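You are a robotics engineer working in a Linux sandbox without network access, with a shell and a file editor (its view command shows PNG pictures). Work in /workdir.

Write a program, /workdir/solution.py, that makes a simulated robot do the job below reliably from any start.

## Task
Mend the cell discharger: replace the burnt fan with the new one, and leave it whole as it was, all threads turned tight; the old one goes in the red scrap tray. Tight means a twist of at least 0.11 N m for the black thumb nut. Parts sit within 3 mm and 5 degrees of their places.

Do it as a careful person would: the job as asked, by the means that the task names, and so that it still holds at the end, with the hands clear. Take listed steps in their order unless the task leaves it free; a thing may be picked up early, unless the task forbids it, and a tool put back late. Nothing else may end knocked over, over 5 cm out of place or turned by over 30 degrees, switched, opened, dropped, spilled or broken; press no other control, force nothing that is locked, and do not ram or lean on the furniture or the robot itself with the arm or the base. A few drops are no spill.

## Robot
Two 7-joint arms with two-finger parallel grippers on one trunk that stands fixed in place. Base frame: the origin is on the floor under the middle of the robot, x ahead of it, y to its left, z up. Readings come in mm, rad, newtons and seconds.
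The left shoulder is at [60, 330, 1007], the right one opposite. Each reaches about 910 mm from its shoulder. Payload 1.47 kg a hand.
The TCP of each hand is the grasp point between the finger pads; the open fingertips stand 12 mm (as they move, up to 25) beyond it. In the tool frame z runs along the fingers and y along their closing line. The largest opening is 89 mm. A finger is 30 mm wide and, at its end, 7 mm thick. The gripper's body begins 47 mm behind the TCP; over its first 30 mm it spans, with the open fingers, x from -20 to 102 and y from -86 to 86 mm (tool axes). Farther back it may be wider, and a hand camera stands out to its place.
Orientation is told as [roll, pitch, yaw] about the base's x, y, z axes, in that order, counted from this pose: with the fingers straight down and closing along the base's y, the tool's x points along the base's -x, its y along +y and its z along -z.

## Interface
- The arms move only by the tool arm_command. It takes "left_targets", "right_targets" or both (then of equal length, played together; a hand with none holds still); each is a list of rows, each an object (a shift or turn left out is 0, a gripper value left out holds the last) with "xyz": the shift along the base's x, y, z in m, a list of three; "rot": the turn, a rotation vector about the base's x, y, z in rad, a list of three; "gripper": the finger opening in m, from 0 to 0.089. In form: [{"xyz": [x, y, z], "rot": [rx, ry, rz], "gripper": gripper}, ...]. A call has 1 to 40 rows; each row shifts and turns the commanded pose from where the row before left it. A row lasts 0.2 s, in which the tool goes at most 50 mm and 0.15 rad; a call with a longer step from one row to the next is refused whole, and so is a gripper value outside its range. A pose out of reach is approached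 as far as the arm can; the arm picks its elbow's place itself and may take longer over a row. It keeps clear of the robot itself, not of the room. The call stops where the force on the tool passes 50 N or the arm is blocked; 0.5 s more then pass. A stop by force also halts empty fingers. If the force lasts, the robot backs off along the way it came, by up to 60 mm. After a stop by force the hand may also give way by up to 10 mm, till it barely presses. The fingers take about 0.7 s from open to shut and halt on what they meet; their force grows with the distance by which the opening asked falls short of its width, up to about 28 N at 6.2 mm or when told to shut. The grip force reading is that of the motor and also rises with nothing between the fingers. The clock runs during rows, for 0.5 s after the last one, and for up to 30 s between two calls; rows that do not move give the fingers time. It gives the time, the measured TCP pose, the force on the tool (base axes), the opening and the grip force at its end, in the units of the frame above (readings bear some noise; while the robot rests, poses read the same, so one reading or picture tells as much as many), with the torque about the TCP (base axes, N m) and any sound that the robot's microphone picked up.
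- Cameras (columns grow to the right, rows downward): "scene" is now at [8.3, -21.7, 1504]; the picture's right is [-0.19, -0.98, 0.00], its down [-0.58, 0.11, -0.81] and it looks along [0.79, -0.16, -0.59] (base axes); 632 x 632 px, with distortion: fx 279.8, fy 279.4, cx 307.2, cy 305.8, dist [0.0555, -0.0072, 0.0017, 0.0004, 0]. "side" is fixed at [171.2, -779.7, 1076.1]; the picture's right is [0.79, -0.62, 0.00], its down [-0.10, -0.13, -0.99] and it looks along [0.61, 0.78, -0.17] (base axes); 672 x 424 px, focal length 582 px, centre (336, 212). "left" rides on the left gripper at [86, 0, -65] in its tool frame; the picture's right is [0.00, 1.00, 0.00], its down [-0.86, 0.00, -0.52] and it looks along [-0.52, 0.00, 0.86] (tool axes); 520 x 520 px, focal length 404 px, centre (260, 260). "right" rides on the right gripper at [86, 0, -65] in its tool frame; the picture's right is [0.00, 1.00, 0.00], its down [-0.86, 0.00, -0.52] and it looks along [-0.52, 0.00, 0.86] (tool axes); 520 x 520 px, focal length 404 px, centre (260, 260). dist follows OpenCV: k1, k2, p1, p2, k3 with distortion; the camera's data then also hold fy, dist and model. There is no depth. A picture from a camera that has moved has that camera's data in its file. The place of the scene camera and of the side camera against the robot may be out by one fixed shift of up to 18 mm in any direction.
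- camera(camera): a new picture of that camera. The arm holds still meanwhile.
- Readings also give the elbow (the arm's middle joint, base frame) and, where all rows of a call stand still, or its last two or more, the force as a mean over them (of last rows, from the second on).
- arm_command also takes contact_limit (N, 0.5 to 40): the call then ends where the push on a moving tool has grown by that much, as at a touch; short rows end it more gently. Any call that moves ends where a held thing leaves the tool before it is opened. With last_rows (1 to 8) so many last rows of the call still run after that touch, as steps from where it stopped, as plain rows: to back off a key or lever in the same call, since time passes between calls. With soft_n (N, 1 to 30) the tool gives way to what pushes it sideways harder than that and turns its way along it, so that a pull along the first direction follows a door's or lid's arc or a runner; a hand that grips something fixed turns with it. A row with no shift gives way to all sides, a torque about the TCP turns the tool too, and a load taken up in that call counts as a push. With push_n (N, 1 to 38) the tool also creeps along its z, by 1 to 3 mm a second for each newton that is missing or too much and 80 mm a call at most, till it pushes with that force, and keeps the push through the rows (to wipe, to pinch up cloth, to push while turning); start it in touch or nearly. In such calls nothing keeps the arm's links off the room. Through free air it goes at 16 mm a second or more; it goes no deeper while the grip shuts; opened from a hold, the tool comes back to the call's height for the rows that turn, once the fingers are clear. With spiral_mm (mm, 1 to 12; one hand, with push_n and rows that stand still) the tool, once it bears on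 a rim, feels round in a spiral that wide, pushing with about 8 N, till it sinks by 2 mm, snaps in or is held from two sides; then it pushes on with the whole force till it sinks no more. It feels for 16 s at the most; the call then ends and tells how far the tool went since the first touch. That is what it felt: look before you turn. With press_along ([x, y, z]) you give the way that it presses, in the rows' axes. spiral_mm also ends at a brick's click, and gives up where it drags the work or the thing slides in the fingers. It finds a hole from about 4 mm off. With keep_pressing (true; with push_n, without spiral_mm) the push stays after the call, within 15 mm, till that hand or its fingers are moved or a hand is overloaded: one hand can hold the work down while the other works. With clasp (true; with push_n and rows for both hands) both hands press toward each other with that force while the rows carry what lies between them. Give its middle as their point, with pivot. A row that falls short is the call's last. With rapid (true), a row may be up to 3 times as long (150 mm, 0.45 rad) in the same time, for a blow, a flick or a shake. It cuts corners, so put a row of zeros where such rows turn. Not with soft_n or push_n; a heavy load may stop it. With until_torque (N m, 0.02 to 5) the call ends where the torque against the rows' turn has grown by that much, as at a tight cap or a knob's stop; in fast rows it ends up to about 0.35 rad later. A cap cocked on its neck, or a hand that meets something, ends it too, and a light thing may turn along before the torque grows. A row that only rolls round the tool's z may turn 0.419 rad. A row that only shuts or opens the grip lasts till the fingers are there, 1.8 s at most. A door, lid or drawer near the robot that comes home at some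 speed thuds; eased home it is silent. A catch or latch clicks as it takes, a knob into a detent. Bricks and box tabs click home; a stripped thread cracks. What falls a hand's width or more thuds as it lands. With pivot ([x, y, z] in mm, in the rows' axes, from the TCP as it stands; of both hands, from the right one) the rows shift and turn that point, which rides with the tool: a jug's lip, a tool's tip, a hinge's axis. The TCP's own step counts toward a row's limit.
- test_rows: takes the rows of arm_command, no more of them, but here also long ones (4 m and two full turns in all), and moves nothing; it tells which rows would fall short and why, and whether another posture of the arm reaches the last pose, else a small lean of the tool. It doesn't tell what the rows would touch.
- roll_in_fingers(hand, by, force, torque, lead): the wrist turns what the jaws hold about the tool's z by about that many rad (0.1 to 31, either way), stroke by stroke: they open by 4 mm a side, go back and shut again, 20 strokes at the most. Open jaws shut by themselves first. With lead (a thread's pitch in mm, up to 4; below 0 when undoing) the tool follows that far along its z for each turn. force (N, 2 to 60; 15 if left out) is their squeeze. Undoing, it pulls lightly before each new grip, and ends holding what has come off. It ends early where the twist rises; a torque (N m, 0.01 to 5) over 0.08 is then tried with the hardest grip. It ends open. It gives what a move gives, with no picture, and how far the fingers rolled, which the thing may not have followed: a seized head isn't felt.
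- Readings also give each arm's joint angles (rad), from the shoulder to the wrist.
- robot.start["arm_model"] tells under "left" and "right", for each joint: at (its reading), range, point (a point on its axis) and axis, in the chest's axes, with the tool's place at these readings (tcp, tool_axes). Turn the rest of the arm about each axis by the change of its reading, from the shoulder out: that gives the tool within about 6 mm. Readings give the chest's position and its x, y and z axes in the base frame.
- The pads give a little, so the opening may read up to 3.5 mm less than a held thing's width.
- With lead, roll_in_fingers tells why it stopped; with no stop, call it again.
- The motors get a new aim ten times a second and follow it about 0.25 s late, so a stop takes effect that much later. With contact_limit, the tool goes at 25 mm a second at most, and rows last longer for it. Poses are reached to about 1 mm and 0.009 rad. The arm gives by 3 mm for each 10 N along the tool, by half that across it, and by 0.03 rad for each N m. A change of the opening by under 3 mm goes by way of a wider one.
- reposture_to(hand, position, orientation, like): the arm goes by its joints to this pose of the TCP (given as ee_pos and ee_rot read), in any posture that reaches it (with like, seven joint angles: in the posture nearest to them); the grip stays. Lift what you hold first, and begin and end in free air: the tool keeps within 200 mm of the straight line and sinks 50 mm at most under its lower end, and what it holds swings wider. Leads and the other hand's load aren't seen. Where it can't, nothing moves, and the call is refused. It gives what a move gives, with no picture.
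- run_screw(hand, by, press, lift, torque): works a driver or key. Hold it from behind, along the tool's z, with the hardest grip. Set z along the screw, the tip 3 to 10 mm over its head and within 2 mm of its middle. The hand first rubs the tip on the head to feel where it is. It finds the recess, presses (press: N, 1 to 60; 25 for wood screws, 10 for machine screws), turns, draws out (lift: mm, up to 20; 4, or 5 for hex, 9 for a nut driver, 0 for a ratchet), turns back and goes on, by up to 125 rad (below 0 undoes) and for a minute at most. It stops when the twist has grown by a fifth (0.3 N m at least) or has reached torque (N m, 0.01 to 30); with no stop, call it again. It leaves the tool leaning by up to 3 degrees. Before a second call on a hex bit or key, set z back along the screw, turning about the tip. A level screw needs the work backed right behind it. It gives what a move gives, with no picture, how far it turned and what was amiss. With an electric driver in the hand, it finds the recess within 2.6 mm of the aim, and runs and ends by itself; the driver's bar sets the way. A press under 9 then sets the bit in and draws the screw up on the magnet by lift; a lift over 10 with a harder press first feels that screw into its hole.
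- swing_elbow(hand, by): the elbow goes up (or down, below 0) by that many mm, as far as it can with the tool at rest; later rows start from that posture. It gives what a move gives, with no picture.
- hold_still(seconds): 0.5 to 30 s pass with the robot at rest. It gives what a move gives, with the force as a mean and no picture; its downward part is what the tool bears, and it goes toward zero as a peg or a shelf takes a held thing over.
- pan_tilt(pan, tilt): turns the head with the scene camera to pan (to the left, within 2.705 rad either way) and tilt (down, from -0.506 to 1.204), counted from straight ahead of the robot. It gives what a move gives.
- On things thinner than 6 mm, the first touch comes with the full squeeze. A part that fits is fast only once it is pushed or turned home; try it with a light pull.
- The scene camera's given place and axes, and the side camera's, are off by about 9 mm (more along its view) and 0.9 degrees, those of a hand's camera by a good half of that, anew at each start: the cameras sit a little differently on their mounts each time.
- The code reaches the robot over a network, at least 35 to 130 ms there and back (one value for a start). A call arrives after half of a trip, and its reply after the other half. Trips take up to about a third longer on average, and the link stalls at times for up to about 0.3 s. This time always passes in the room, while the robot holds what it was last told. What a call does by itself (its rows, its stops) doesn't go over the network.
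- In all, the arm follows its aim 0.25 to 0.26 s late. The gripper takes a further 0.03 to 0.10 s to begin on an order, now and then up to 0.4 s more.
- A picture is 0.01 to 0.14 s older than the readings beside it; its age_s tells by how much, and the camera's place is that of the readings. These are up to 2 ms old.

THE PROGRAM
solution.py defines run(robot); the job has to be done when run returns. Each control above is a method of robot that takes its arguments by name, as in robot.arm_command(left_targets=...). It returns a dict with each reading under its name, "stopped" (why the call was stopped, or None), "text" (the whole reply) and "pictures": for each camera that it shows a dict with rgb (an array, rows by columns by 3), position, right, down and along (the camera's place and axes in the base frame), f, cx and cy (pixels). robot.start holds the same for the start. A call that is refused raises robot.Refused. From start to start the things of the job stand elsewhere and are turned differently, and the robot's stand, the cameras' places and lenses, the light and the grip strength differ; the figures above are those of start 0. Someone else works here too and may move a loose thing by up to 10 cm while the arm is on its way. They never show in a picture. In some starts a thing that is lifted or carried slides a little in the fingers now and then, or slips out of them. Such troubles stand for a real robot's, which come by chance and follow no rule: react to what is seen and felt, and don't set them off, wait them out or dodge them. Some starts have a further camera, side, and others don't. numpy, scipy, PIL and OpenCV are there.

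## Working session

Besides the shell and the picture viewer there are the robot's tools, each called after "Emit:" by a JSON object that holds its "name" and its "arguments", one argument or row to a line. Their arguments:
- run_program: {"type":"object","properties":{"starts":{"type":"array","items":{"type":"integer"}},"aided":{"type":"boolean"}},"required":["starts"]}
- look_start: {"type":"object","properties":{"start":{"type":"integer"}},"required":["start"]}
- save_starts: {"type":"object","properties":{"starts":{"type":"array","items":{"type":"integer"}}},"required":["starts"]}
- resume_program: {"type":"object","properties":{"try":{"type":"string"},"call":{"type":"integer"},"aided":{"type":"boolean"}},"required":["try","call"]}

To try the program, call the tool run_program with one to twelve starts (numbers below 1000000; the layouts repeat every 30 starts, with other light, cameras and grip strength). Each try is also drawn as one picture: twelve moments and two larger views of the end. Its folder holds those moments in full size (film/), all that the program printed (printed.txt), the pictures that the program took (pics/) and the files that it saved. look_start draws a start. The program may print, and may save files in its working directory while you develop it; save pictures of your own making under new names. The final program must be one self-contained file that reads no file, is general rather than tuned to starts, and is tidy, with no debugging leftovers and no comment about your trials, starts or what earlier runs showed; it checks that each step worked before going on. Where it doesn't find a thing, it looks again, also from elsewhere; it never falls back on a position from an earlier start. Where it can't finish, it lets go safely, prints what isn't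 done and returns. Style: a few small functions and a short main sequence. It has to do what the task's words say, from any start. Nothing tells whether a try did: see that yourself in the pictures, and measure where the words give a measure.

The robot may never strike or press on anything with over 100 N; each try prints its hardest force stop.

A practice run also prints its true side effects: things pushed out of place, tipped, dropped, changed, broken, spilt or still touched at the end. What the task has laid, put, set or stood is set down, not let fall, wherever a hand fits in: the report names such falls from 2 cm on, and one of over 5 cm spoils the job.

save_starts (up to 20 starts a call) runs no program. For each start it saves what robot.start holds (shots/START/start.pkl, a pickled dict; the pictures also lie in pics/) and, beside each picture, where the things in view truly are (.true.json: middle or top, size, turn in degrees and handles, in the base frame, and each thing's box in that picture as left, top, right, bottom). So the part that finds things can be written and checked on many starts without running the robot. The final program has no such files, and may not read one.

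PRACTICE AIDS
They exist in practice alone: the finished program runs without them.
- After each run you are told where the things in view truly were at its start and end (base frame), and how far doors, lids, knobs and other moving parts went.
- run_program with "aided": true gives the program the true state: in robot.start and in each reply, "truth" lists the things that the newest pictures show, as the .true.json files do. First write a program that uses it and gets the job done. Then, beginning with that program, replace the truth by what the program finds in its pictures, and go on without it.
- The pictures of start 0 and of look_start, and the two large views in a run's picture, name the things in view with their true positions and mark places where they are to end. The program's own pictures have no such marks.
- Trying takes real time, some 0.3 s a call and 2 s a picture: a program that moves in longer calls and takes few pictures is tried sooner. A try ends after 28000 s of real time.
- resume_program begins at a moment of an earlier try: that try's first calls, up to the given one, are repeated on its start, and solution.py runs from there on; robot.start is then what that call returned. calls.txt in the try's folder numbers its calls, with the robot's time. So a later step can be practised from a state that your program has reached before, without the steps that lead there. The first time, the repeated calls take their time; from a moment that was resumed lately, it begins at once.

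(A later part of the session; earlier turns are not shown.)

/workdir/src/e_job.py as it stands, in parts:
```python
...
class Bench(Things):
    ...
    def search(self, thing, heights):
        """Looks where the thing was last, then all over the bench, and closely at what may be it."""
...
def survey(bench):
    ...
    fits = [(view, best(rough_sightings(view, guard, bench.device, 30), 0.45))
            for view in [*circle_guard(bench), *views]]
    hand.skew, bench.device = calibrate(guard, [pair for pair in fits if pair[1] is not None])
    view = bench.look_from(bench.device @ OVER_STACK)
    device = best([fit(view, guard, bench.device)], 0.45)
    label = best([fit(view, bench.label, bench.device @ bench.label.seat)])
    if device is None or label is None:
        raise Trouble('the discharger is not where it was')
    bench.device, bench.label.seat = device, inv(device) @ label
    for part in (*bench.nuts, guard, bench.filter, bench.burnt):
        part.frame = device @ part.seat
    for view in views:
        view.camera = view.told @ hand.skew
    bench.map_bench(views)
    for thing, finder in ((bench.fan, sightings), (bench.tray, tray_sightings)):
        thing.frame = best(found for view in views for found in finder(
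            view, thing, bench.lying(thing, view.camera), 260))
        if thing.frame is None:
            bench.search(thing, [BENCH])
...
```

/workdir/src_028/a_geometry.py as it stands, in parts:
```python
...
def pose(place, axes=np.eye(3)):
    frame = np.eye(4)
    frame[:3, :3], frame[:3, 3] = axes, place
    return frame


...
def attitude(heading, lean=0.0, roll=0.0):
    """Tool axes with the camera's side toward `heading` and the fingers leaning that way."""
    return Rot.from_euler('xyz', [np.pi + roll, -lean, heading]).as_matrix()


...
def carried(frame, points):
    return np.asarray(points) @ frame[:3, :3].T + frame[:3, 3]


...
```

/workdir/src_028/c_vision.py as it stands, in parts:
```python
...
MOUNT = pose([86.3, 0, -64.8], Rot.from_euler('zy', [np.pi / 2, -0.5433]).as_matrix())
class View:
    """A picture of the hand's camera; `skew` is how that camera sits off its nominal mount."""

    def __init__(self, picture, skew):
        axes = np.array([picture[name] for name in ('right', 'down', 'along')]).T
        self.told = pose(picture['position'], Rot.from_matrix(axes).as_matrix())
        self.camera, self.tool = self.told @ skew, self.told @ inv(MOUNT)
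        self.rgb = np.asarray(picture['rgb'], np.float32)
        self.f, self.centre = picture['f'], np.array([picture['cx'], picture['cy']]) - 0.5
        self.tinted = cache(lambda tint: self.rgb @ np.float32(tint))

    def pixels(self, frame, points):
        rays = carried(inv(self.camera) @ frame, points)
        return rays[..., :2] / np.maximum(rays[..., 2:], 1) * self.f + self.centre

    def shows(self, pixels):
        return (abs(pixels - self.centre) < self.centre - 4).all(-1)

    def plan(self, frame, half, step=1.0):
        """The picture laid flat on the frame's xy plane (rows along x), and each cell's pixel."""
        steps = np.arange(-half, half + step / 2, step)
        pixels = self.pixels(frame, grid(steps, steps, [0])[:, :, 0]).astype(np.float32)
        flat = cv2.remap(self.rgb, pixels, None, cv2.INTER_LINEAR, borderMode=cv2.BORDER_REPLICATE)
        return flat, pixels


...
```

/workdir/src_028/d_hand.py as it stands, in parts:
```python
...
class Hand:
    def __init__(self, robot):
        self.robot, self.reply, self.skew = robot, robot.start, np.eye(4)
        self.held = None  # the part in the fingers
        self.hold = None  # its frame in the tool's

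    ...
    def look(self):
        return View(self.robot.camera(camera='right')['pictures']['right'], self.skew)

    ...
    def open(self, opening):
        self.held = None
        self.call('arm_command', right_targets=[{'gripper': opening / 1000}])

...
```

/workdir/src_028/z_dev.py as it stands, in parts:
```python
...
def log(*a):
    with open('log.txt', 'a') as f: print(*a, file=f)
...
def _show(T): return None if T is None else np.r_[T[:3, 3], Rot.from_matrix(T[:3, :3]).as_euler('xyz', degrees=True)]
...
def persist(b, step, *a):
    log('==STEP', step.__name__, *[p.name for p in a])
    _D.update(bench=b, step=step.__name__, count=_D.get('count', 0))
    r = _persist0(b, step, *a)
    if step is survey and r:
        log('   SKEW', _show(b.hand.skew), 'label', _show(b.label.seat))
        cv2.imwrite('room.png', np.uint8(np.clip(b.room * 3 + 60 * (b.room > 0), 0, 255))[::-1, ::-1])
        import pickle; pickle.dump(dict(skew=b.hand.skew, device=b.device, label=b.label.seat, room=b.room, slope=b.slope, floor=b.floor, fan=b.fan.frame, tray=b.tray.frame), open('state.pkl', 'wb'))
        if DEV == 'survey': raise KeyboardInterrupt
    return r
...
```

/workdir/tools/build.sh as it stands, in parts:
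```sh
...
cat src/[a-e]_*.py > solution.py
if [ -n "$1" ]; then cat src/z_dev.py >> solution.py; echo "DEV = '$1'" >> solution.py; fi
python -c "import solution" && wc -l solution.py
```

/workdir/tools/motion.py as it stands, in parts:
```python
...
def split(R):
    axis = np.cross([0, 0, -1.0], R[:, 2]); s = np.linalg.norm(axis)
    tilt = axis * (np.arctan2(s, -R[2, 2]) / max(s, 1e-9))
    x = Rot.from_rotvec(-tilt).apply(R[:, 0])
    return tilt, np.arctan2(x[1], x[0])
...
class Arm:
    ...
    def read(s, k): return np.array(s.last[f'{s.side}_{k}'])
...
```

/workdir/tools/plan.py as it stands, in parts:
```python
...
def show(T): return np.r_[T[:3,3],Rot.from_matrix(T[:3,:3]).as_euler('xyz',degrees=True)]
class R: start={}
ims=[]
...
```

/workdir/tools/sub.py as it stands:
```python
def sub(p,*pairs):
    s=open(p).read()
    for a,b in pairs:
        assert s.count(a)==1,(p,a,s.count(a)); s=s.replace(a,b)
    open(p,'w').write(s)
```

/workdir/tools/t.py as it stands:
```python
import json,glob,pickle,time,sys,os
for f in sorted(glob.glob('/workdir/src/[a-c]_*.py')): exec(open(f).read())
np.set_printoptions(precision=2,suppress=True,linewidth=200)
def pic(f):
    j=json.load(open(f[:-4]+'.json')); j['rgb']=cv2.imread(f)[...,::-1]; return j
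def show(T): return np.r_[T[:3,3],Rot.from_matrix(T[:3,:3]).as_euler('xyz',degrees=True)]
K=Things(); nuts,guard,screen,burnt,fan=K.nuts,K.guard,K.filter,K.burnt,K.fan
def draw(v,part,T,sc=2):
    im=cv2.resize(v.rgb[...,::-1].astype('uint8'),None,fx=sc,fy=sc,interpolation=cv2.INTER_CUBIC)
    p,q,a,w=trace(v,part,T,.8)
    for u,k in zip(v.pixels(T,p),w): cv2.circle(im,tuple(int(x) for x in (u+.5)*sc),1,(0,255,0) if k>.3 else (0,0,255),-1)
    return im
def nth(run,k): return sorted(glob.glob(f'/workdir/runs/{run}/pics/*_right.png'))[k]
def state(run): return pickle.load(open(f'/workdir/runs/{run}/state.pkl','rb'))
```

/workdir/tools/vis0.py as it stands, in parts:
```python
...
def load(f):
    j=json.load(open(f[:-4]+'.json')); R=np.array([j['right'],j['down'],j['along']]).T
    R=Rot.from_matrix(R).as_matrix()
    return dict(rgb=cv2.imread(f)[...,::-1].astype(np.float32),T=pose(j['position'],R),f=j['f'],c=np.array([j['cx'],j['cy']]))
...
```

```bash
cd /workdir && cat > /tmp/m.py <<'EOF'
import re,glob,sys,numpy as np
from scipy.spatial.transform import Rotation as Rot
np.set_printoptions(precision=2,suppress=True,linewidth=200)
A0=Rot.from_euler('xyz',[np.pi,0,np.pi]).as_matrix()
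for d in sorted(glob.glob('runs/02[3478]_start*')):
    last=None; D=[]
    for l in open(d+'/log.txt'):
        if not l.startswith('#'): continue
        if 'PIC' in l:
            if last is not None:
                p=np.array(l[l.index('[')+1:l.index(']')].split(),float)
                D.append(last[1].T@(p-last[0]))
            last=None
        else:
            m=re.findall(r'\[([^\]]*)\]',l)
            last=(np.array(m[0].split(','),float),Rot.from_euler('xyz',np.array(m[1].split(','),float)).as_matrix()@A0)
    D=np.array(D); sk=[l for l in open(d+'/log.txt') if 'SKEW' in l][0]
    print(d[5:],len(D),np.median(D,0),np.median(abs(D-np.median(D,0)),0),sk[8:sk.index('label')], 'spirals',open(d+'/log.txt').read().count('push_n'))
EOF
python /tmp/m.py; ls runs/028_start257/pics | head; cat runs/028_start257/pics/000_right.json; echo; cat start0/pics/000_right.json
```

```text
023_start102 142 [0.14 0.22 0.11] [0.12 0.1  0.09] [ 0.58 -5.22 -1.93  0.05  0.01 -0.01]  spirals 4
023_start103 151 [0.26 0.35 0.1 ] [0.11 0.12 0.13] [-0.27 -2.56 -8.49  0.06  0.01 -0.26]  spirals 6
023_start105 97 [0.4  0.49 0.1 ] [0.15 0.11 0.12] [ 0.45 -2.21 -0.88 -0.35 -0.16  0.18]  spirals 2
023_start106 116 [ 0.14 -0.44  0.06] [0.15 0.13 0.11] [ 0.31 -1.77 -8.22 -0.01  0.38  0.23]  spirals 1
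023_start107 135 [-0.24 -0.13  0.1 ] [0.13 0.13 0.09] [-4.32  2.68 -7.37 -0.14 -0.35  0.54]  spirals 2
023_start109 154 [-0.2   0.21  0.08] [0.1  0.12 0.11] [-0.06 -5.14 -4.58 -0.16  0.09  0.61]  spirals 2
023_start111 114 [ 0.21  0.32 -0.  ] [0.15 0.11 0.11] [ 0.14  6.22 10.26 -0.22 -0.21  0.36]  spirals 1
023_start112 128 [ 0.4  -0.03  0.03] [0.13 0.15 0.13] [ 1.63  1.43  5.82  0.31 -0.28  0.06]  spirals 2
023_start113 129 [ 0.35 -0.17 -0.14] [0.12 0.13 0.12] [-3.94 -0.59  2.87  0.28  0.22 -0.05]  spirals 1
023_start115 93 [ 0.2   0.31 -0.01] [0.11 0.16 0.09] [-0.48 -2.28 -3.22  0.19  0.17 -0.27]  spirals 1
023_start116 128 [0.44 0.03 0.08] [0.12 0.12 0.12] [ 0.12 -0.16 -1.69  0.39 -0.02 -0.38]  spirals 1
023_start98 116 [0.28 0.24 0.  ] [0.12 0.14 0.1 ] [ 3.12 -0.42 -1.91 -0.43 -0.08  0.22]  spirals 2
024_start122 152 [-0.36  0.24 -0.03] [0.12 0.1  0.12] [-1.38 -0.03 -1.27 -0.37 -0.35 -0.32]  spirals 4
024_start123 138 [0.25 0.45 0.1 ] [0.12 0.11 0.09] [-0.96 -2.59  0.37 -0.58  0.01 -0.54]  spirals 2
024_start125 152 [-0.43  0.07 -0.07] [0.11 0.16 0.13] [ 0.54 -1.11 -7.23 -0.4   0.38  0.04]  spirals 3
024_start131 121 [-0.28 -0.23  0.06] [0.09 0.13 0.11] [2.23 1.75 6.02 0.47 0.41 0.15]  spirals 1
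024_start134 139 [-0.3   0.13  0.03] [0.11 0.09 0.1 ] [ -3.81   5.52 -12.22  -0.44  -0.32   0.15]  spirals 2
024_start135 117 [-0.    0.45  0.  ] [0.12 0.11 0.09] [ 3.21  0.8  -0.67  0.31  0.34  0.3 ]  spirals 1
024_start138 124 [ 0.31 -0.34 -0.05] [0.11 0.12 0.15] [-4.47  1.29  1.45  0.44  0.16 -0.09]  spirals 0
024_start140 161 [-0.01 -0.55 -0.02] [0.12 0.12 0.13] [-1.72 -0.22  4.92  0.26 -0.16 -0.1 ]  spirals 5
024_start141 138 [0.53 0.15 0.16] [0.13 0.12 0.13] [ 5.67 -1.94  4.02  0.01  0.49 -0.46]  spirals 4
024_start144 142 [-0.02 -0.35  0.13] [0.12 0.1  0.12] [ 1.48 -3.19 -2.08 -0.84  0.19  0.36]  spirals 3
024_start145 116 [-0.22 -0.27  0.05] [0.1  0.11 0.1 ] [ 5.58 -2.29 -9.64  0.3   0.05 -0.23]  spirals 0
024_start147 171 [ 0.46 -0.06  0.21] [0.14 0.14 0.14] [ 4.3   1.57 -5.29 -0.2  -0.49 -0.04]  spirals 4
027_start210 57 [ 0.06  0.18 -0.  ] [0.13 0.11 0.08] [-1.37 -4.22  0.78  0.36  0.61  0.31]  spirals 0
027_start211 135 [-0.27  0.08  0.12] [0.12 0.11 0.14] [ 0.05 -3.3   9.56 -0.15  0.55  0.71]  spirals 4
027_start214 129 [0.55 0.02 0.06] [0.12 0.09 0.1 ] [ 6.22  6.75  5.43  0.35 -0.25  0.35]  spirals 3
027_start216 126 [ 0.03 -0.46 -0.05] [0.15 0.11 0.12] [ 0.56 -2.05  1.86  0.79  0.4  -0.19]  spirals 2
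027_start217 146 [ 0.49 -0.02 -0.  ] [0.12 0.14 0.14] [-4.1  -0.05  1.28  0.28  0.03 -0.16]  spirals 3
027_start218 127 [-0.03  0.27  0.09] [0.11 0.1  0.1 ] [ 2.31  5.03  0.62  0.21  0.01 -0.08]  spirals 2
027_start219 130 [-0.34 -0.04  0.04] [0.13 0.14 0.13] [-0.01  3.03 -2.81  0.21  0.03  0.01]  spirals 3
027_start220 143 [ 0.    0.09 -0.2 ] [0.09 0.12 0.1 ] [-1.89  6.85 -4.41  0.87 -0.34  0.25]  spirals 1
027_start222 114 [-0.33  0.18  0.01] [0.1  0.15 0.12] [-4.89 -2.97  3.11 -0.07 -0.54 -0.23]  spirals 1
027_start223 110 [ 0.28 -0.11  0.05] [0.12 0.12 0.12] [-3.01 -2.72 -1.78  0.24 -0.3  -0.2 ]  spirals 0
027_start238 134 [ 0.41 -0.19  0.17] [0.11 0.14 0.14] [-4.84 -1.51  1.05 -0.01  0.65 -0.17]  spirals 3
027_start239 134 [0.47 0.33 0.16] [0.13 0.11 0.13] [ 1.07 -4.62  8.06 -0.08 -0.21  0.02]  spirals 3
028_start210 118 [0.01 0.22 0.02] [0.12 0.08 0.11] [-1.49 -4.34  1.49  0.34  0.67  0.35]  spirals 0
028_start240 131 [-0.34  0.01 -0.03] [0.13 0.1  0.11] [10.17  1.13 11.77 -0.33 -0.35  0.21]  spirals 0
028_start241 129 [-0.25  0.33 -0.03] [0.11 0.11 0.1 ] [ 1.55 -0.3  -3.5   0.21 -0.17  0.28]  spirals 1
028_start247 129 [-0.37 -0.15 -0.02] [0.08 0.1  0.14] [ 2.07 -0.03 -0.11  0.01  0.26  0.24]  spirals 1
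028_start252 146 [-0.18 -0.05  0.09] [0.1  0.12 0.11] [ 1.42  4.63  0.89 -0.1  -0.63  0.04]  spirals 2
028_start256 118 [ 0.03  0.46 -0.1 ] [0.16 0.09 0.1 ] [ 0.3  -2.23 -1.3   0.2  -0.18 -0.49]  spirals 2
028_start257 174 [2.05 0.33 1.35] [0.14 0.12 0.11] [-6.65  8.72  5.77  0.52  0.27  0.72]  spirals 7
028_start259 128 [0.17 0.22 0.06] [0.11 0.09 0.13] [ 1.91  1.07  0.97 -0.49  0.12  0.23]  spirals 3
028_start260 156 [-0.16  0.31 -0.03] [0.14 0.13 0.1 ] [-1.25  1.06 -9.84  0.09  0.11 -0.57]  spirals 2
028_start262 125 [-0.37 -0.27 -0.01] [0.13 0.16 0.12] [ 4.78 -4.05  0.58 -0.13  0.31 -0.28]  spirals 2
028_start263 112 [ 0.01 -0.42 -0.05] [0.14 0.11 0.1 ] [-4.99 -4.56  2.9  -0.05 -0.04  0.02]  spirals 1
028_start266 112 [-0.47  0.03 -0.1 ] [0.13 0.16 0.11] [ 4.54  2.48  1.08 -0.31 -0.27 -0.09]  spirals 0
000_left.json
000_left.png
000_right.json
000_right.png
000_scene.json
000_scene.png
000_side.json
000_side.png
005_right.json
005_right.png
{"position": [283.6, -121.2, 1159.4], "right": [-0.0005, 1.0, 0.0013], "down": [0.8555, -0.0003, 0.5179], "along": [0.5179, 0.0014, -0.8555], "f": 403.7, "cx": 260.0, "cy": 260.0, "age_s": 0.07}
{"position": [279.3, -141.1, 1157.5], "right": [-0.0011, 1.0, 0.0004], "down": [0.8561, 0.0007, 0.5168], "along": [0.5168, 0.0009, -0.8561], "f": 403.7, "cx": 260.0, "cy": 260.0, "age_s": 0.03}
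```

```bash
cd /workdir && cat > /tmp/m2.py <<'EOF'
exec(open('tools/t.py').read())
import re
def told(p): return pose(p['position'],Rot.from_matrix(np.array([p[n] for n in ('right','down','along')]).T).as_matrix())
def tool(p,r): return pose(p,Rot.from_euler('xyz',r).as_matrix()@attitude(np.pi))
print('starts'); 
for f in sorted(glob.glob('shots/*/start.pkl'))[:12]:
    s=pickle.load(open(f,'rb')); print(f,show(inv(tool(s['right_ee_pos'],s['right_ee_rot']))@told(s['pictures']['right'])@inv(MOUNT)))
for d in sorted(glob.glob('runs/028_start*')):
    last=None; D=[]; F=sorted(glob.glob(d+'/pics/*_right.json'))
    for l in open(d+'/log.txt'):
        if not l.startswith('#'): continue
        if m:=re.search(r'PIC(\d+)',l):
            if last is not None:
                T=inv(last)@told(json.load(open(F[int(m.group(1))]))); D.append(np.r_[T[:3,3],show(T@inv(MOUNT))])
            last=None
        else:
            m=re.findall(r'\[([^\]]*)\]',l); last=tool(np.array(m[0].split(','),float),np.array(m[1].split(','),float))
    D=np.array(D); print(d[5:],np.median(D,0),1.48*np.median(abs(D-np.median(D,0)),0))
EOF
python /tmp/m2.py; head -12 runs/028_start257/calls.txt | cut -c1-300
```

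```text
starts
shots/0/start.pkl [-0.39  0.32  0.02 -0.02  0.01 -0.06]
shots/1/start.pkl [-0.22 -0.02 -0.17 -0.03  0.    0.04]
shots/10/start.pkl [ 0.46 -0.01  0.05  0.09 -0.04  0.  ]
shots/11/start.pkl [-0.72  0.13  1.41  0.08  0.07 -0.01]
shots/12/start.pkl [ 0.31  0.27  0.18 -0.02 -0.08 -0.03]
shots/13/start.pkl [ 0.34  0.22 -0.05  0.14  0.03  0.02]
shots/14/start.pkl [-0.38  0.16  0.03  0.01  0.02 -0.04]
shots/15/start.pkl [-0.52  0.08 -0.13 -0.02 -0.02 -0.1 ]
shots/16/start.pkl [-0.55 -0.19  0.13  0.03 -0.05  0.04]
shots/17/start.pkl [ 0.08 -0.39  0.13  0.13 -0.11  0.03]
shots/18/start.pkl [ 0.4   0.21  0.23  0.    0.09 -0.07]
shots/19/start.pkl [ 0.41  0.54 -0.08  0.04  0.01  0.01]
028_start210 [ 86.31   0.33 -64.77   0.     0.22   0.02   0.02  -0.     0.07] [0.18 0.16 0.15 0.17 0.13 0.17 0.04 0.04 0.02]
028_start240 [ 85.96   0.23 -64.83  -0.33   0.01  -0.03   0.11  -0.01   0.07] [0.19 0.17 0.19 0.19 0.15 0.16 0.04 0.04 0.05]
028_start241 [ 86.11   0.26 -64.77  -0.25   0.33  -0.03  -0.    -0.04  -0.02] [0.16 0.17 0.15 0.17 0.17 0.16 0.05 0.04 0.03]
028_start247 [ 85.93   0.04 -64.8   -0.37  -0.15  -0.02   0.03   0.01   0.1 ] [0.15 0.16 0.19 0.12 0.16 0.2  0.03 0.04 0.03]
028_start252 [ 86.09  -0.2  -64.76  -0.18  -0.05   0.09  -0.09   0.03  -0.03] [0.16 0.2  0.16 0.14 0.18 0.16 0.06 0.04 0.04]
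028_start256 [ 86.45   0.46 -64.77   0.04   0.46  -0.1    0.    -0.09   0.  ] [0.2  0.16 0.17 0.23 0.14 0.14 0.04 0.03 0.03]
028_start257 [ 88.32   0.33 -63.48   2.05   0.33   1.35   0.07   0.02  -0.05] [0.2  0.18 0.16 0.21 0.17 0.16 0.04 0.04 0.03]
028_start259 [ 86.5    0.33 -64.73   0.18   0.22   0.07   0.04  -0.02   0.05] [0.17 0.16 0.19 0.16 0.14 0.18 0.05 0.04 0.05]
028_start260 [ 86.22   0.27 -64.73  -0.16   0.31  -0.03  -0.05  -0.06   0.01] [0.19 0.19 0.15 0.21 0.19 0.14 0.04 0.04 0.03]
028_start262 [ 85.91  -0.13 -64.86  -0.37  -0.27  -0.01   0.03   0.03   0.06] [0.19 0.24 0.21 0.19 0.24 0.18 0.05 0.05 0.03]
028_start263 [ 86.3   -0.41 -64.81   0.01  -0.42  -0.04   0.01  -0.01  -0.01] [0.2  0.17 0.17 0.2  0.16 0.15 0.04 0.05 0.05]
028_start266 [ 85.89  -0.1  -64.83  -0.48   0.03  -0.1   -0.01  -0.05  -0.05] [0.19 0.2  0.17 0.19 0.23 0.16 0.04 0.03 0.04]
1 2.2 s arm_command
2 5.9 s reposture_to
3 7.6 s arm_command
4 7.7 s camera
5 9.9 s arm_command
6 9.9 s camera
7 13.3 s arm_command
8 13.4 s camera
9 25.1 s arm_command
10 25.1 s camera
11 28.5 s arm_command
12 28.6 s camera
```

Emit:
{"name": "save_starts", "arguments": {
  "starts": [257,300,301,302,303,304,305,306,307,308,309,310,311,312,313,314,315,316,317,318]
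}}

```text
shots/257: start.pkl, pics/000_scene.true.json, pics/000_right.true.json, pics/000_left.true.json, pics/000_side.true.json
shots/300: start.pkl, pics/000_scene.true.json, pics/000_right.true.json, pics/000_left.true.json, pics/000_side.true.json
shots/301: start.pkl, pics/000_scene.true.json, pics/000_right.true.json, pics/000_left.true.json, pics/000_side.true.json
shots/302: start.pkl, pics/000_scene.true.json, pics/000_right.true.json, pics/000_left.true.json, pics/000_side.true.json
shots/303: start.pkl, pics/000_scene.true.json, pics/000_right.true.json, pics/000_left.true.json, pics/000_side.true.json
shots/304: start.pkl, pics/000_scene.true.json, pics/000_right.true.json, pics/000_left.true.json, pics/000_side.true.json
shots/305: start.pkl, pics/000_scene.true.json, pics/000_right.true.json, pics/000_left.true.json, pics/000_side.true.json
shots/306: start.pkl, pics/000_scene.true.json, pics/000_right.true.json, pics/000_left.true.json, pics/000_side.true.json
shots/307: start.pkl, pics/000_scene.true.json, pics/000_right.true.json, pics/000_left.true.json, pics/000_side.true.json
shots/308: start.pkl, pics/000_scene.true.json, pics/000_right.true.json, pics/000_left.true.json, pics/000_side.true.json
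shots/309: start.pkl, pics/000_scene.true.json, pics/000_right.true.json, pics/000_left.true.json, pics/000_side.true.json
shots/310: start.pkl, pics/000_scene.true.json, pics/000_right.true.json, pics/000_left.true.json, pics/000_side.true.json
shots/311: start.pkl, pics/000_scene.true.json, pics/000_right.true.json, pics/000_left.true.json, pics/000_side.true.json
shots/312: start.pkl, pics/000_scene.true.json, pics/000_right.true.json, pics/000_left.true.json, pics/000_side.true.json
shots/313: start.pkl, pics/000_scene.true.json, pics/000_right.true.json, pics/000_left.true.json, pics/000_side.true.json
shots/314: start.pkl, pics/000_scene.true.json, pics/000_right.true.json, pics/000_left.true.json, pics/000_side.true.json
shots/315: start.pkl, pics/000_scene.true.json, pics/000_right.true.json, pics/000_left.true.json, pics/000_side.true.json
shots/316: start.pkl, pics/000_scene.true.json, pics/000_right.true.json, pics/000_left.true.json, pics/000_side.true.json
shots/317: start.pkl, pics/000_scene.true.json, pics/000_right.true.json, pics/000_left.true.json, pics/000_side.true.json
shots/318: start.pkl, pics/000_scene.true.json, pics/000_right.true.json, pics/000_left.true.json, pics/000_side.true.json
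```

```bash
cd /workdir && cat > /tmp/m3.py <<'EOF'
exec(open('tools/t.py').read())
def told(p): return pose(p['position'],Rot.from_matrix(np.array([p[n] for n in ('right','down','along')]).T).as_matrix())
def tool(p,r): return pose(p,Rot.from_euler('xyz',r).as_matrix()@attitude(np.pi))
n=0
for f in sorted(glob.glob('shots/*/start.pkl'),key=lambda f:int(f.split('/')[1])):
    s=pickle.load(open(f,'rb')); n+=1
    o=[show(inv(tool(s[h+'_ee_pos'],s[h+'_ee_rot']))@told(s['pictures'][h])@inv(MOUNT)) for h in ('right','left')]
    if max(norm(a[:3]) for a in o)>0.95 or max(norm(a[3:]) for a in o)>0.3: print(f,*o,s['pictures']['right']['f'])
print(n, {round(pickle.load(open(f,'rb'))['pictures']['right']['f'],1) for f in glob.glob('shots/*/start.pkl')})
EOF
python /tmp/m3.py; grep -n "MOUNT\|\.tool\b" src/*.py | grep -v z_dev | cut -c1-160
```

```text
shots/11/start.pkl [-0.72  0.13  1.41  0.08  0.07 -0.01] [-0.5  -0.09 -0.06  0.05  0.09 -0.04] 403.7
shots/257/start.pkl [ 2.63 -0.37  1.71 -0.08 -0.06 -0.03] [ 0.59  0.36 -0.25 -0.08  0.02 -0.05] 403.7
shots/300/start.pkl [ 2.15  0.51  1.54  0.01 -0.04 -0.01] [-0.66 -0.07 -0.08 -0.   -0.06 -0.02] 403.7
50 {403.7}
src/c_vision.py:3:MOUNT = pose([86.3, 0, -64.8], Rot.from_euler('zy', [np.pi / 2, -0.5433]).as_matrix())
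src/c_vision.py:12:        self.camera, self.tool = self.told @ skew, self.told @ inv(MOUNT)
src/d_hand.py:77:        return self.tool[2, 3] - goal[2, 3]
src/d_hand.py:90:            part.frame = self.tool @ self.hold
src/d_hand.py:113:        rows = self.rows(self.tool if start is None else start, goal, step) + [STILL] * 2
src/d_hand.py:123:        if norm(self.tool[:3, 3] - goal[:3, 3]) > 15:
src/d_hand.py:134:            now = self.look().tool
src/d_hand.py:141:        if self.tool[2, 3] < height - 20:
src/d_hand.py:142:            self.move(raised(self.tool, height - self.tool[2, 3]))
src/d_hand.py:146:        if max(self.tool[2, 2], goal[2, 2]) > -np.cos(0.7):
src/d_hand.py:167:        expected = view.tool @ self.hold
src/d_hand.py:170:            self.hold = inv(view.tool) @ frame
src/e_job.py:144:            if apart(view.tool, self.device) < 8:
src/e_job.py:220:        camera = carried(tool, MOUNT[:3, 3])
src/e_job.py:282:        hand.held, hand.hold = part, inv(view.tool) @ (part.frame if frame is None else frame)
src/e_job.py:284:    hand.move(raised(hand.tool, top - (hand.tool @ hand.hold)[2, 3]), step=2.5)
src/e_job.py:311:    hand.move(raised(hand.tool, 30), step=8)
src/e_job.py:370:    hand.move(raised(hand.tool, 8 - hand.above(over @ inv(hand.hold))), step=2.5)
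src/e_job.py:377:    bench.hand.move(raised(bench.hand.tool, 30), step=8)
src/e_job.py:388:    hand.move(raised(hand.tool, 25), step=8)
src/e_job.py:416:            hand.move(raised(hand.tool, 15 - hand.above(bench.floor)), step=4, touch=4)
```

```bash
cd /workdir && cat > /tmp/s.py <<'EOF'
import re,glob,collections,numpy as np
S=collections.defaultdict(list); OK=collections.defaultdict(list)
for d in sorted(glob.glob('runs/02[3478]_start*')):
    L=open(d+'/log.txt').read().split('\n'); step=''
    for i,l in enumerate(L):
        if l.startswith('==STEP'): step=l.split()[-1]
        if 'push_n' in l:
            b=[x for x in L[max(0,i-4):i] if 'ABOVE' in x]; a=[x for x in L[i:i+6] if 'ABOVE' in x]
            dev0=[x for x in L[:i] if 'DEVICE' in x][-1]; dev1=([x for x in L[i:] if 'DEVICE' in x]+[dev0])[0]
            f=lambda x:np.array(x[x.index('[')+1:x.index(']')].split()[:2],float)
            S[step].append((float(b[-1].split()[-1]) if b else np.nan, float(a[0].split()[-1]) if a else np.nan, round(float(np.linalg.norm(f(dev1)-f(dev0))),1)))
        if 'slip_on>open' in l and not any('push_n' in x for x in L[i-5:i]): OK[step].append(float(L[i-1].split()[-1]))
for k in S: print(k,'ok n',len(OK[k]),np.percentile(OK[k],[0,10,50,90,100]),'\n   spirals',sorted(S[k]))
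EOF
python /tmp/s.py
```

```text
fan ok n 28 [-0.3 -0.1  0.1  0.4  0.7] 
   spirals [(4.1, -0.3, 1.1), (7.8, -0.1, 4.8), (10.2, -0.2, 2.0), (12.3, -0.4, 1.8), (25.6, -0.0, 1.5), (26.1, 0.4, 3.4), (26.3, 0.2, 3.7), (34.6, -0.1, 1.9), (35.0, -0.0, 0.0), (39.9, -0.1, 0.5), (41.1, -0.3, 3.2), (41.3, -0.1, 0.2), (41.7, 0.2, 2.7), (41.8, -0.2, 2.5), (41.9, -0.2, 0.4), (42.0, -0.0, 0.3), (42.0, 0.2, 0.3), (42.4, -0.1, 0.3), (42.6, 0.1, 0.4)]
filter ok n 24 [-0.2  -0.17  0.1   0.2   0.5 ] 
   spirals [(1.5, 1.1, 5.6), (2.2, -0.0, 3.2), (3.2, -0.5, 1.5), (3.6, 0.1, 0.7), (5.1, -0.0, 2.9), (5.3, -0.3, 3.0), (11.2, 0.0, 1.2), (14.0, -0.2, 3.9), (14.3, -0.4, 0.8), (14.4, -0.3, 2.5), (14.6, -0.1, 4.9), (14.6, 0.0, 1.7), (14.6, 0.1, 1.4), (14.7, -0.0, 2.3), (14.8, -0.1, 1.3), (15.2, 0.1, 0.1), (16.6, -0.4, 1.4), (21.7, -0.0, 0.3), (21.9, 0.3, 0.2), (22.1, 0.1, 1.5), (22.3, 0.0, 0.2), (22.4, 0.2, 3.4), (22.6, 0.1, 0.0)]
guard ok n 26 [-0.3 -0.2  0.1  0.4  0.6] 
   spirals [(3.8, 0.2, 2.2), (4.0, 0.3, 0.3), (6.3, -0.2, 0.5), (6.4, -0.1, 1.2), (6.4, 0.2, 2.3), (6.5, -0.4, 2.0), (6.5, -0.3, 1.0), (6.5, -0.2, 0.1), (6.6, -0.1, 5.8), (6.6, 0.2, 2.5), (6.7, 0.1, 2.7), (6.8, -18.6, 8.7), (6.8, -0.0, 1.2), (7.0, 0.3, 3.8), (7.1, -0.1, 0.7), (7.1, -0.0, 0.1), (8.1, 1.3, 4.2), (8.2, 1.1, 0.3), (13.5, -0.1, 0.5), (13.7, -0.1, 0.1), (13.8, -0.2, 0.3), (13.9, 0.1, 0.3), (14.3, 0.1, 0.1), (15.1, 1.7, 7.2)]
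nut ok n 56 [-1.   -0.65 -0.3   0.    0.8 ] 
   spirals [(1.7, -0.5, 0.9), (1.7, -0.3, 3.7), (1.7, -0.2, 1.1), (1.8, -0.7, 1.0), (1.8, -0.2, 2.7), (1.9, 0.2, 1.1), (2.0, -0.5, 1.4), (2.0, 0.8, 1.8), (2.1, -0.7, 2.4), (2.1, -0.5, 3.7), (2.1, -0.4, 0.3), (2.1, -0.1, 2.1), (2.1, 1.1, 1.0), (2.2, -0.7, 1.8), (2.2, -0.3, 0.3), (2.3, -0.2, 1.2), (2.4, -0.5, 3.3), (2.5, -0.5, 0.8), (2.5, 0.2, 0.3), (2.5, 0.2, 1.6), (2.5, 0.4, 1.4), (2.6, 0.1, 0.8), (2.6, 0.2, 0.6), (2.7, -0.4, 1.0), (2.8, -0.3, 0.8), (2.8, -0.1, 0.2), (2.9, -0.8, 0.7), (2.9, -0.7, 0.8), (3.0, -0.1, 0.7), (3.1, -0.4, 1.7), (3.4, -0.2, 4.8), (3.9, 0.5, 6.9), (3.9, 0.8, 1.1), (7.9, -4.5, 8.7)]
```

```bash
cd /workdir && cat > /tmp/p.py <<'EOF'
import sys; sys.path.insert(0,'tools')
from sub import sub
sub('src/c_vision.py',
("""MOUNT = pose([86.3, 0, -64.8], Rot.from_euler('zy', [np.pi / 2, -0.5433]).as_matrix())
""","""def camera_pose(picture):
    axes = np.array([picture[name] for name in ('right', 'down', 'along')]).T
    return pose(picture['position'], Rot.from_matrix(axes).as_matrix())
"""),
("""`skew` is how that camera sits off its nominal mount.\"\"\"

    def __init__(self, picture, skew):
        axes = np.array([picture[name] for name in ('right', 'down', 'along')]).T
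        self.told = pose(picture['position'], Rot.from_matrix(axes).as_matrix())
        self.camera, self.tool = self.told @ skew, self.told @ inv(MOUNT)
""","""`skew` is how that camera sits off its given mount.\"\"\"

    def __init__(self, picture, mount, skew):
        self.told = camera_pose(picture)
        self.camera, self.tool = self.told @ skew, self.told @ inv(mount)
"""))
sub('src/d_hand.py',
("""        self.robot, self.reply, self.skew = robot, robot.start, np.eye(4)
""","""        self.robot, self.reply, self.skew = robot, robot.start, np.eye(4)
        self.mount = inv(self.tool) @ camera_pose(robot.start['pictures']['right'])
"""),
("""['pictures']['right'], self.skew)""","""['pictures']['right'], self.mount, self.skew)"""))
sub('src/e_job.py',
("""carried(tool, MOUNT[:3, 3])""","""carried(tool, bench.hand.mount[:3, 3])"""),
("""    bench.device, bench.label.seat = device, inv(device) @ label
""","""    bench.device, bench.label.seat = device, inv(device) @ label
    hand.mount = (hand.mount + inv(hand.tool) @ view.told) / 2  # half a turn apart, a bias cancels
"""))
sub('src/z_dev.py',("'label', _show(b.label.seat))","'label', _show(b.label.seat), 'mount', b.hand.mount[:3, 3])"))
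EOF
python /tmp/p.py; tools/build.sh full; rm -rf src_029; cp -r src src_029; awk 'length>105{print FILENAME": "FNR": "length}' src/[a-e]_*.py
sed -i "s/class R: start={}/class R: start=pickle.load(open('shots\/0\/start.pkl','rb'))/" tools/plan.py; python tools/plan.py 028
```

```text
1102 solution.py
028_start210 0.1s ['tray pitch0 turn0', 'new lean0.30 turn89']
028_start240 0.1s ['tray pitch0 turn0', 'new lean0.30 turn0']
028_start241 0.1s ['tray pitch0 turn0']
028_start247 0.1s ['tray pitch0 turn0', 'new lean0.00 turn89']
028_start252 0.1s ['tray pitch0 turn0']
028_start256 0.1s ['tray pitch0 turn0', 'new lean0.00 turn-89']
028_start257 0.1s ['tray pitch0 turn0', 'new lean0.00 turn180']
028_start259 0.1s ['tray pitch0 turn0', 'new lean0.00 turn89']
028_start260 0.1s ['tray pitch0 turn0', 'new lean0.30 turn89']
028_start262 0.1s ['tray pitch0 turn0']
028_start263 0.1s ['tray pitch0 turn0']
028_start266 0.1s ['tray pitch0 turn0', 'new lean0.00 turn89']
```

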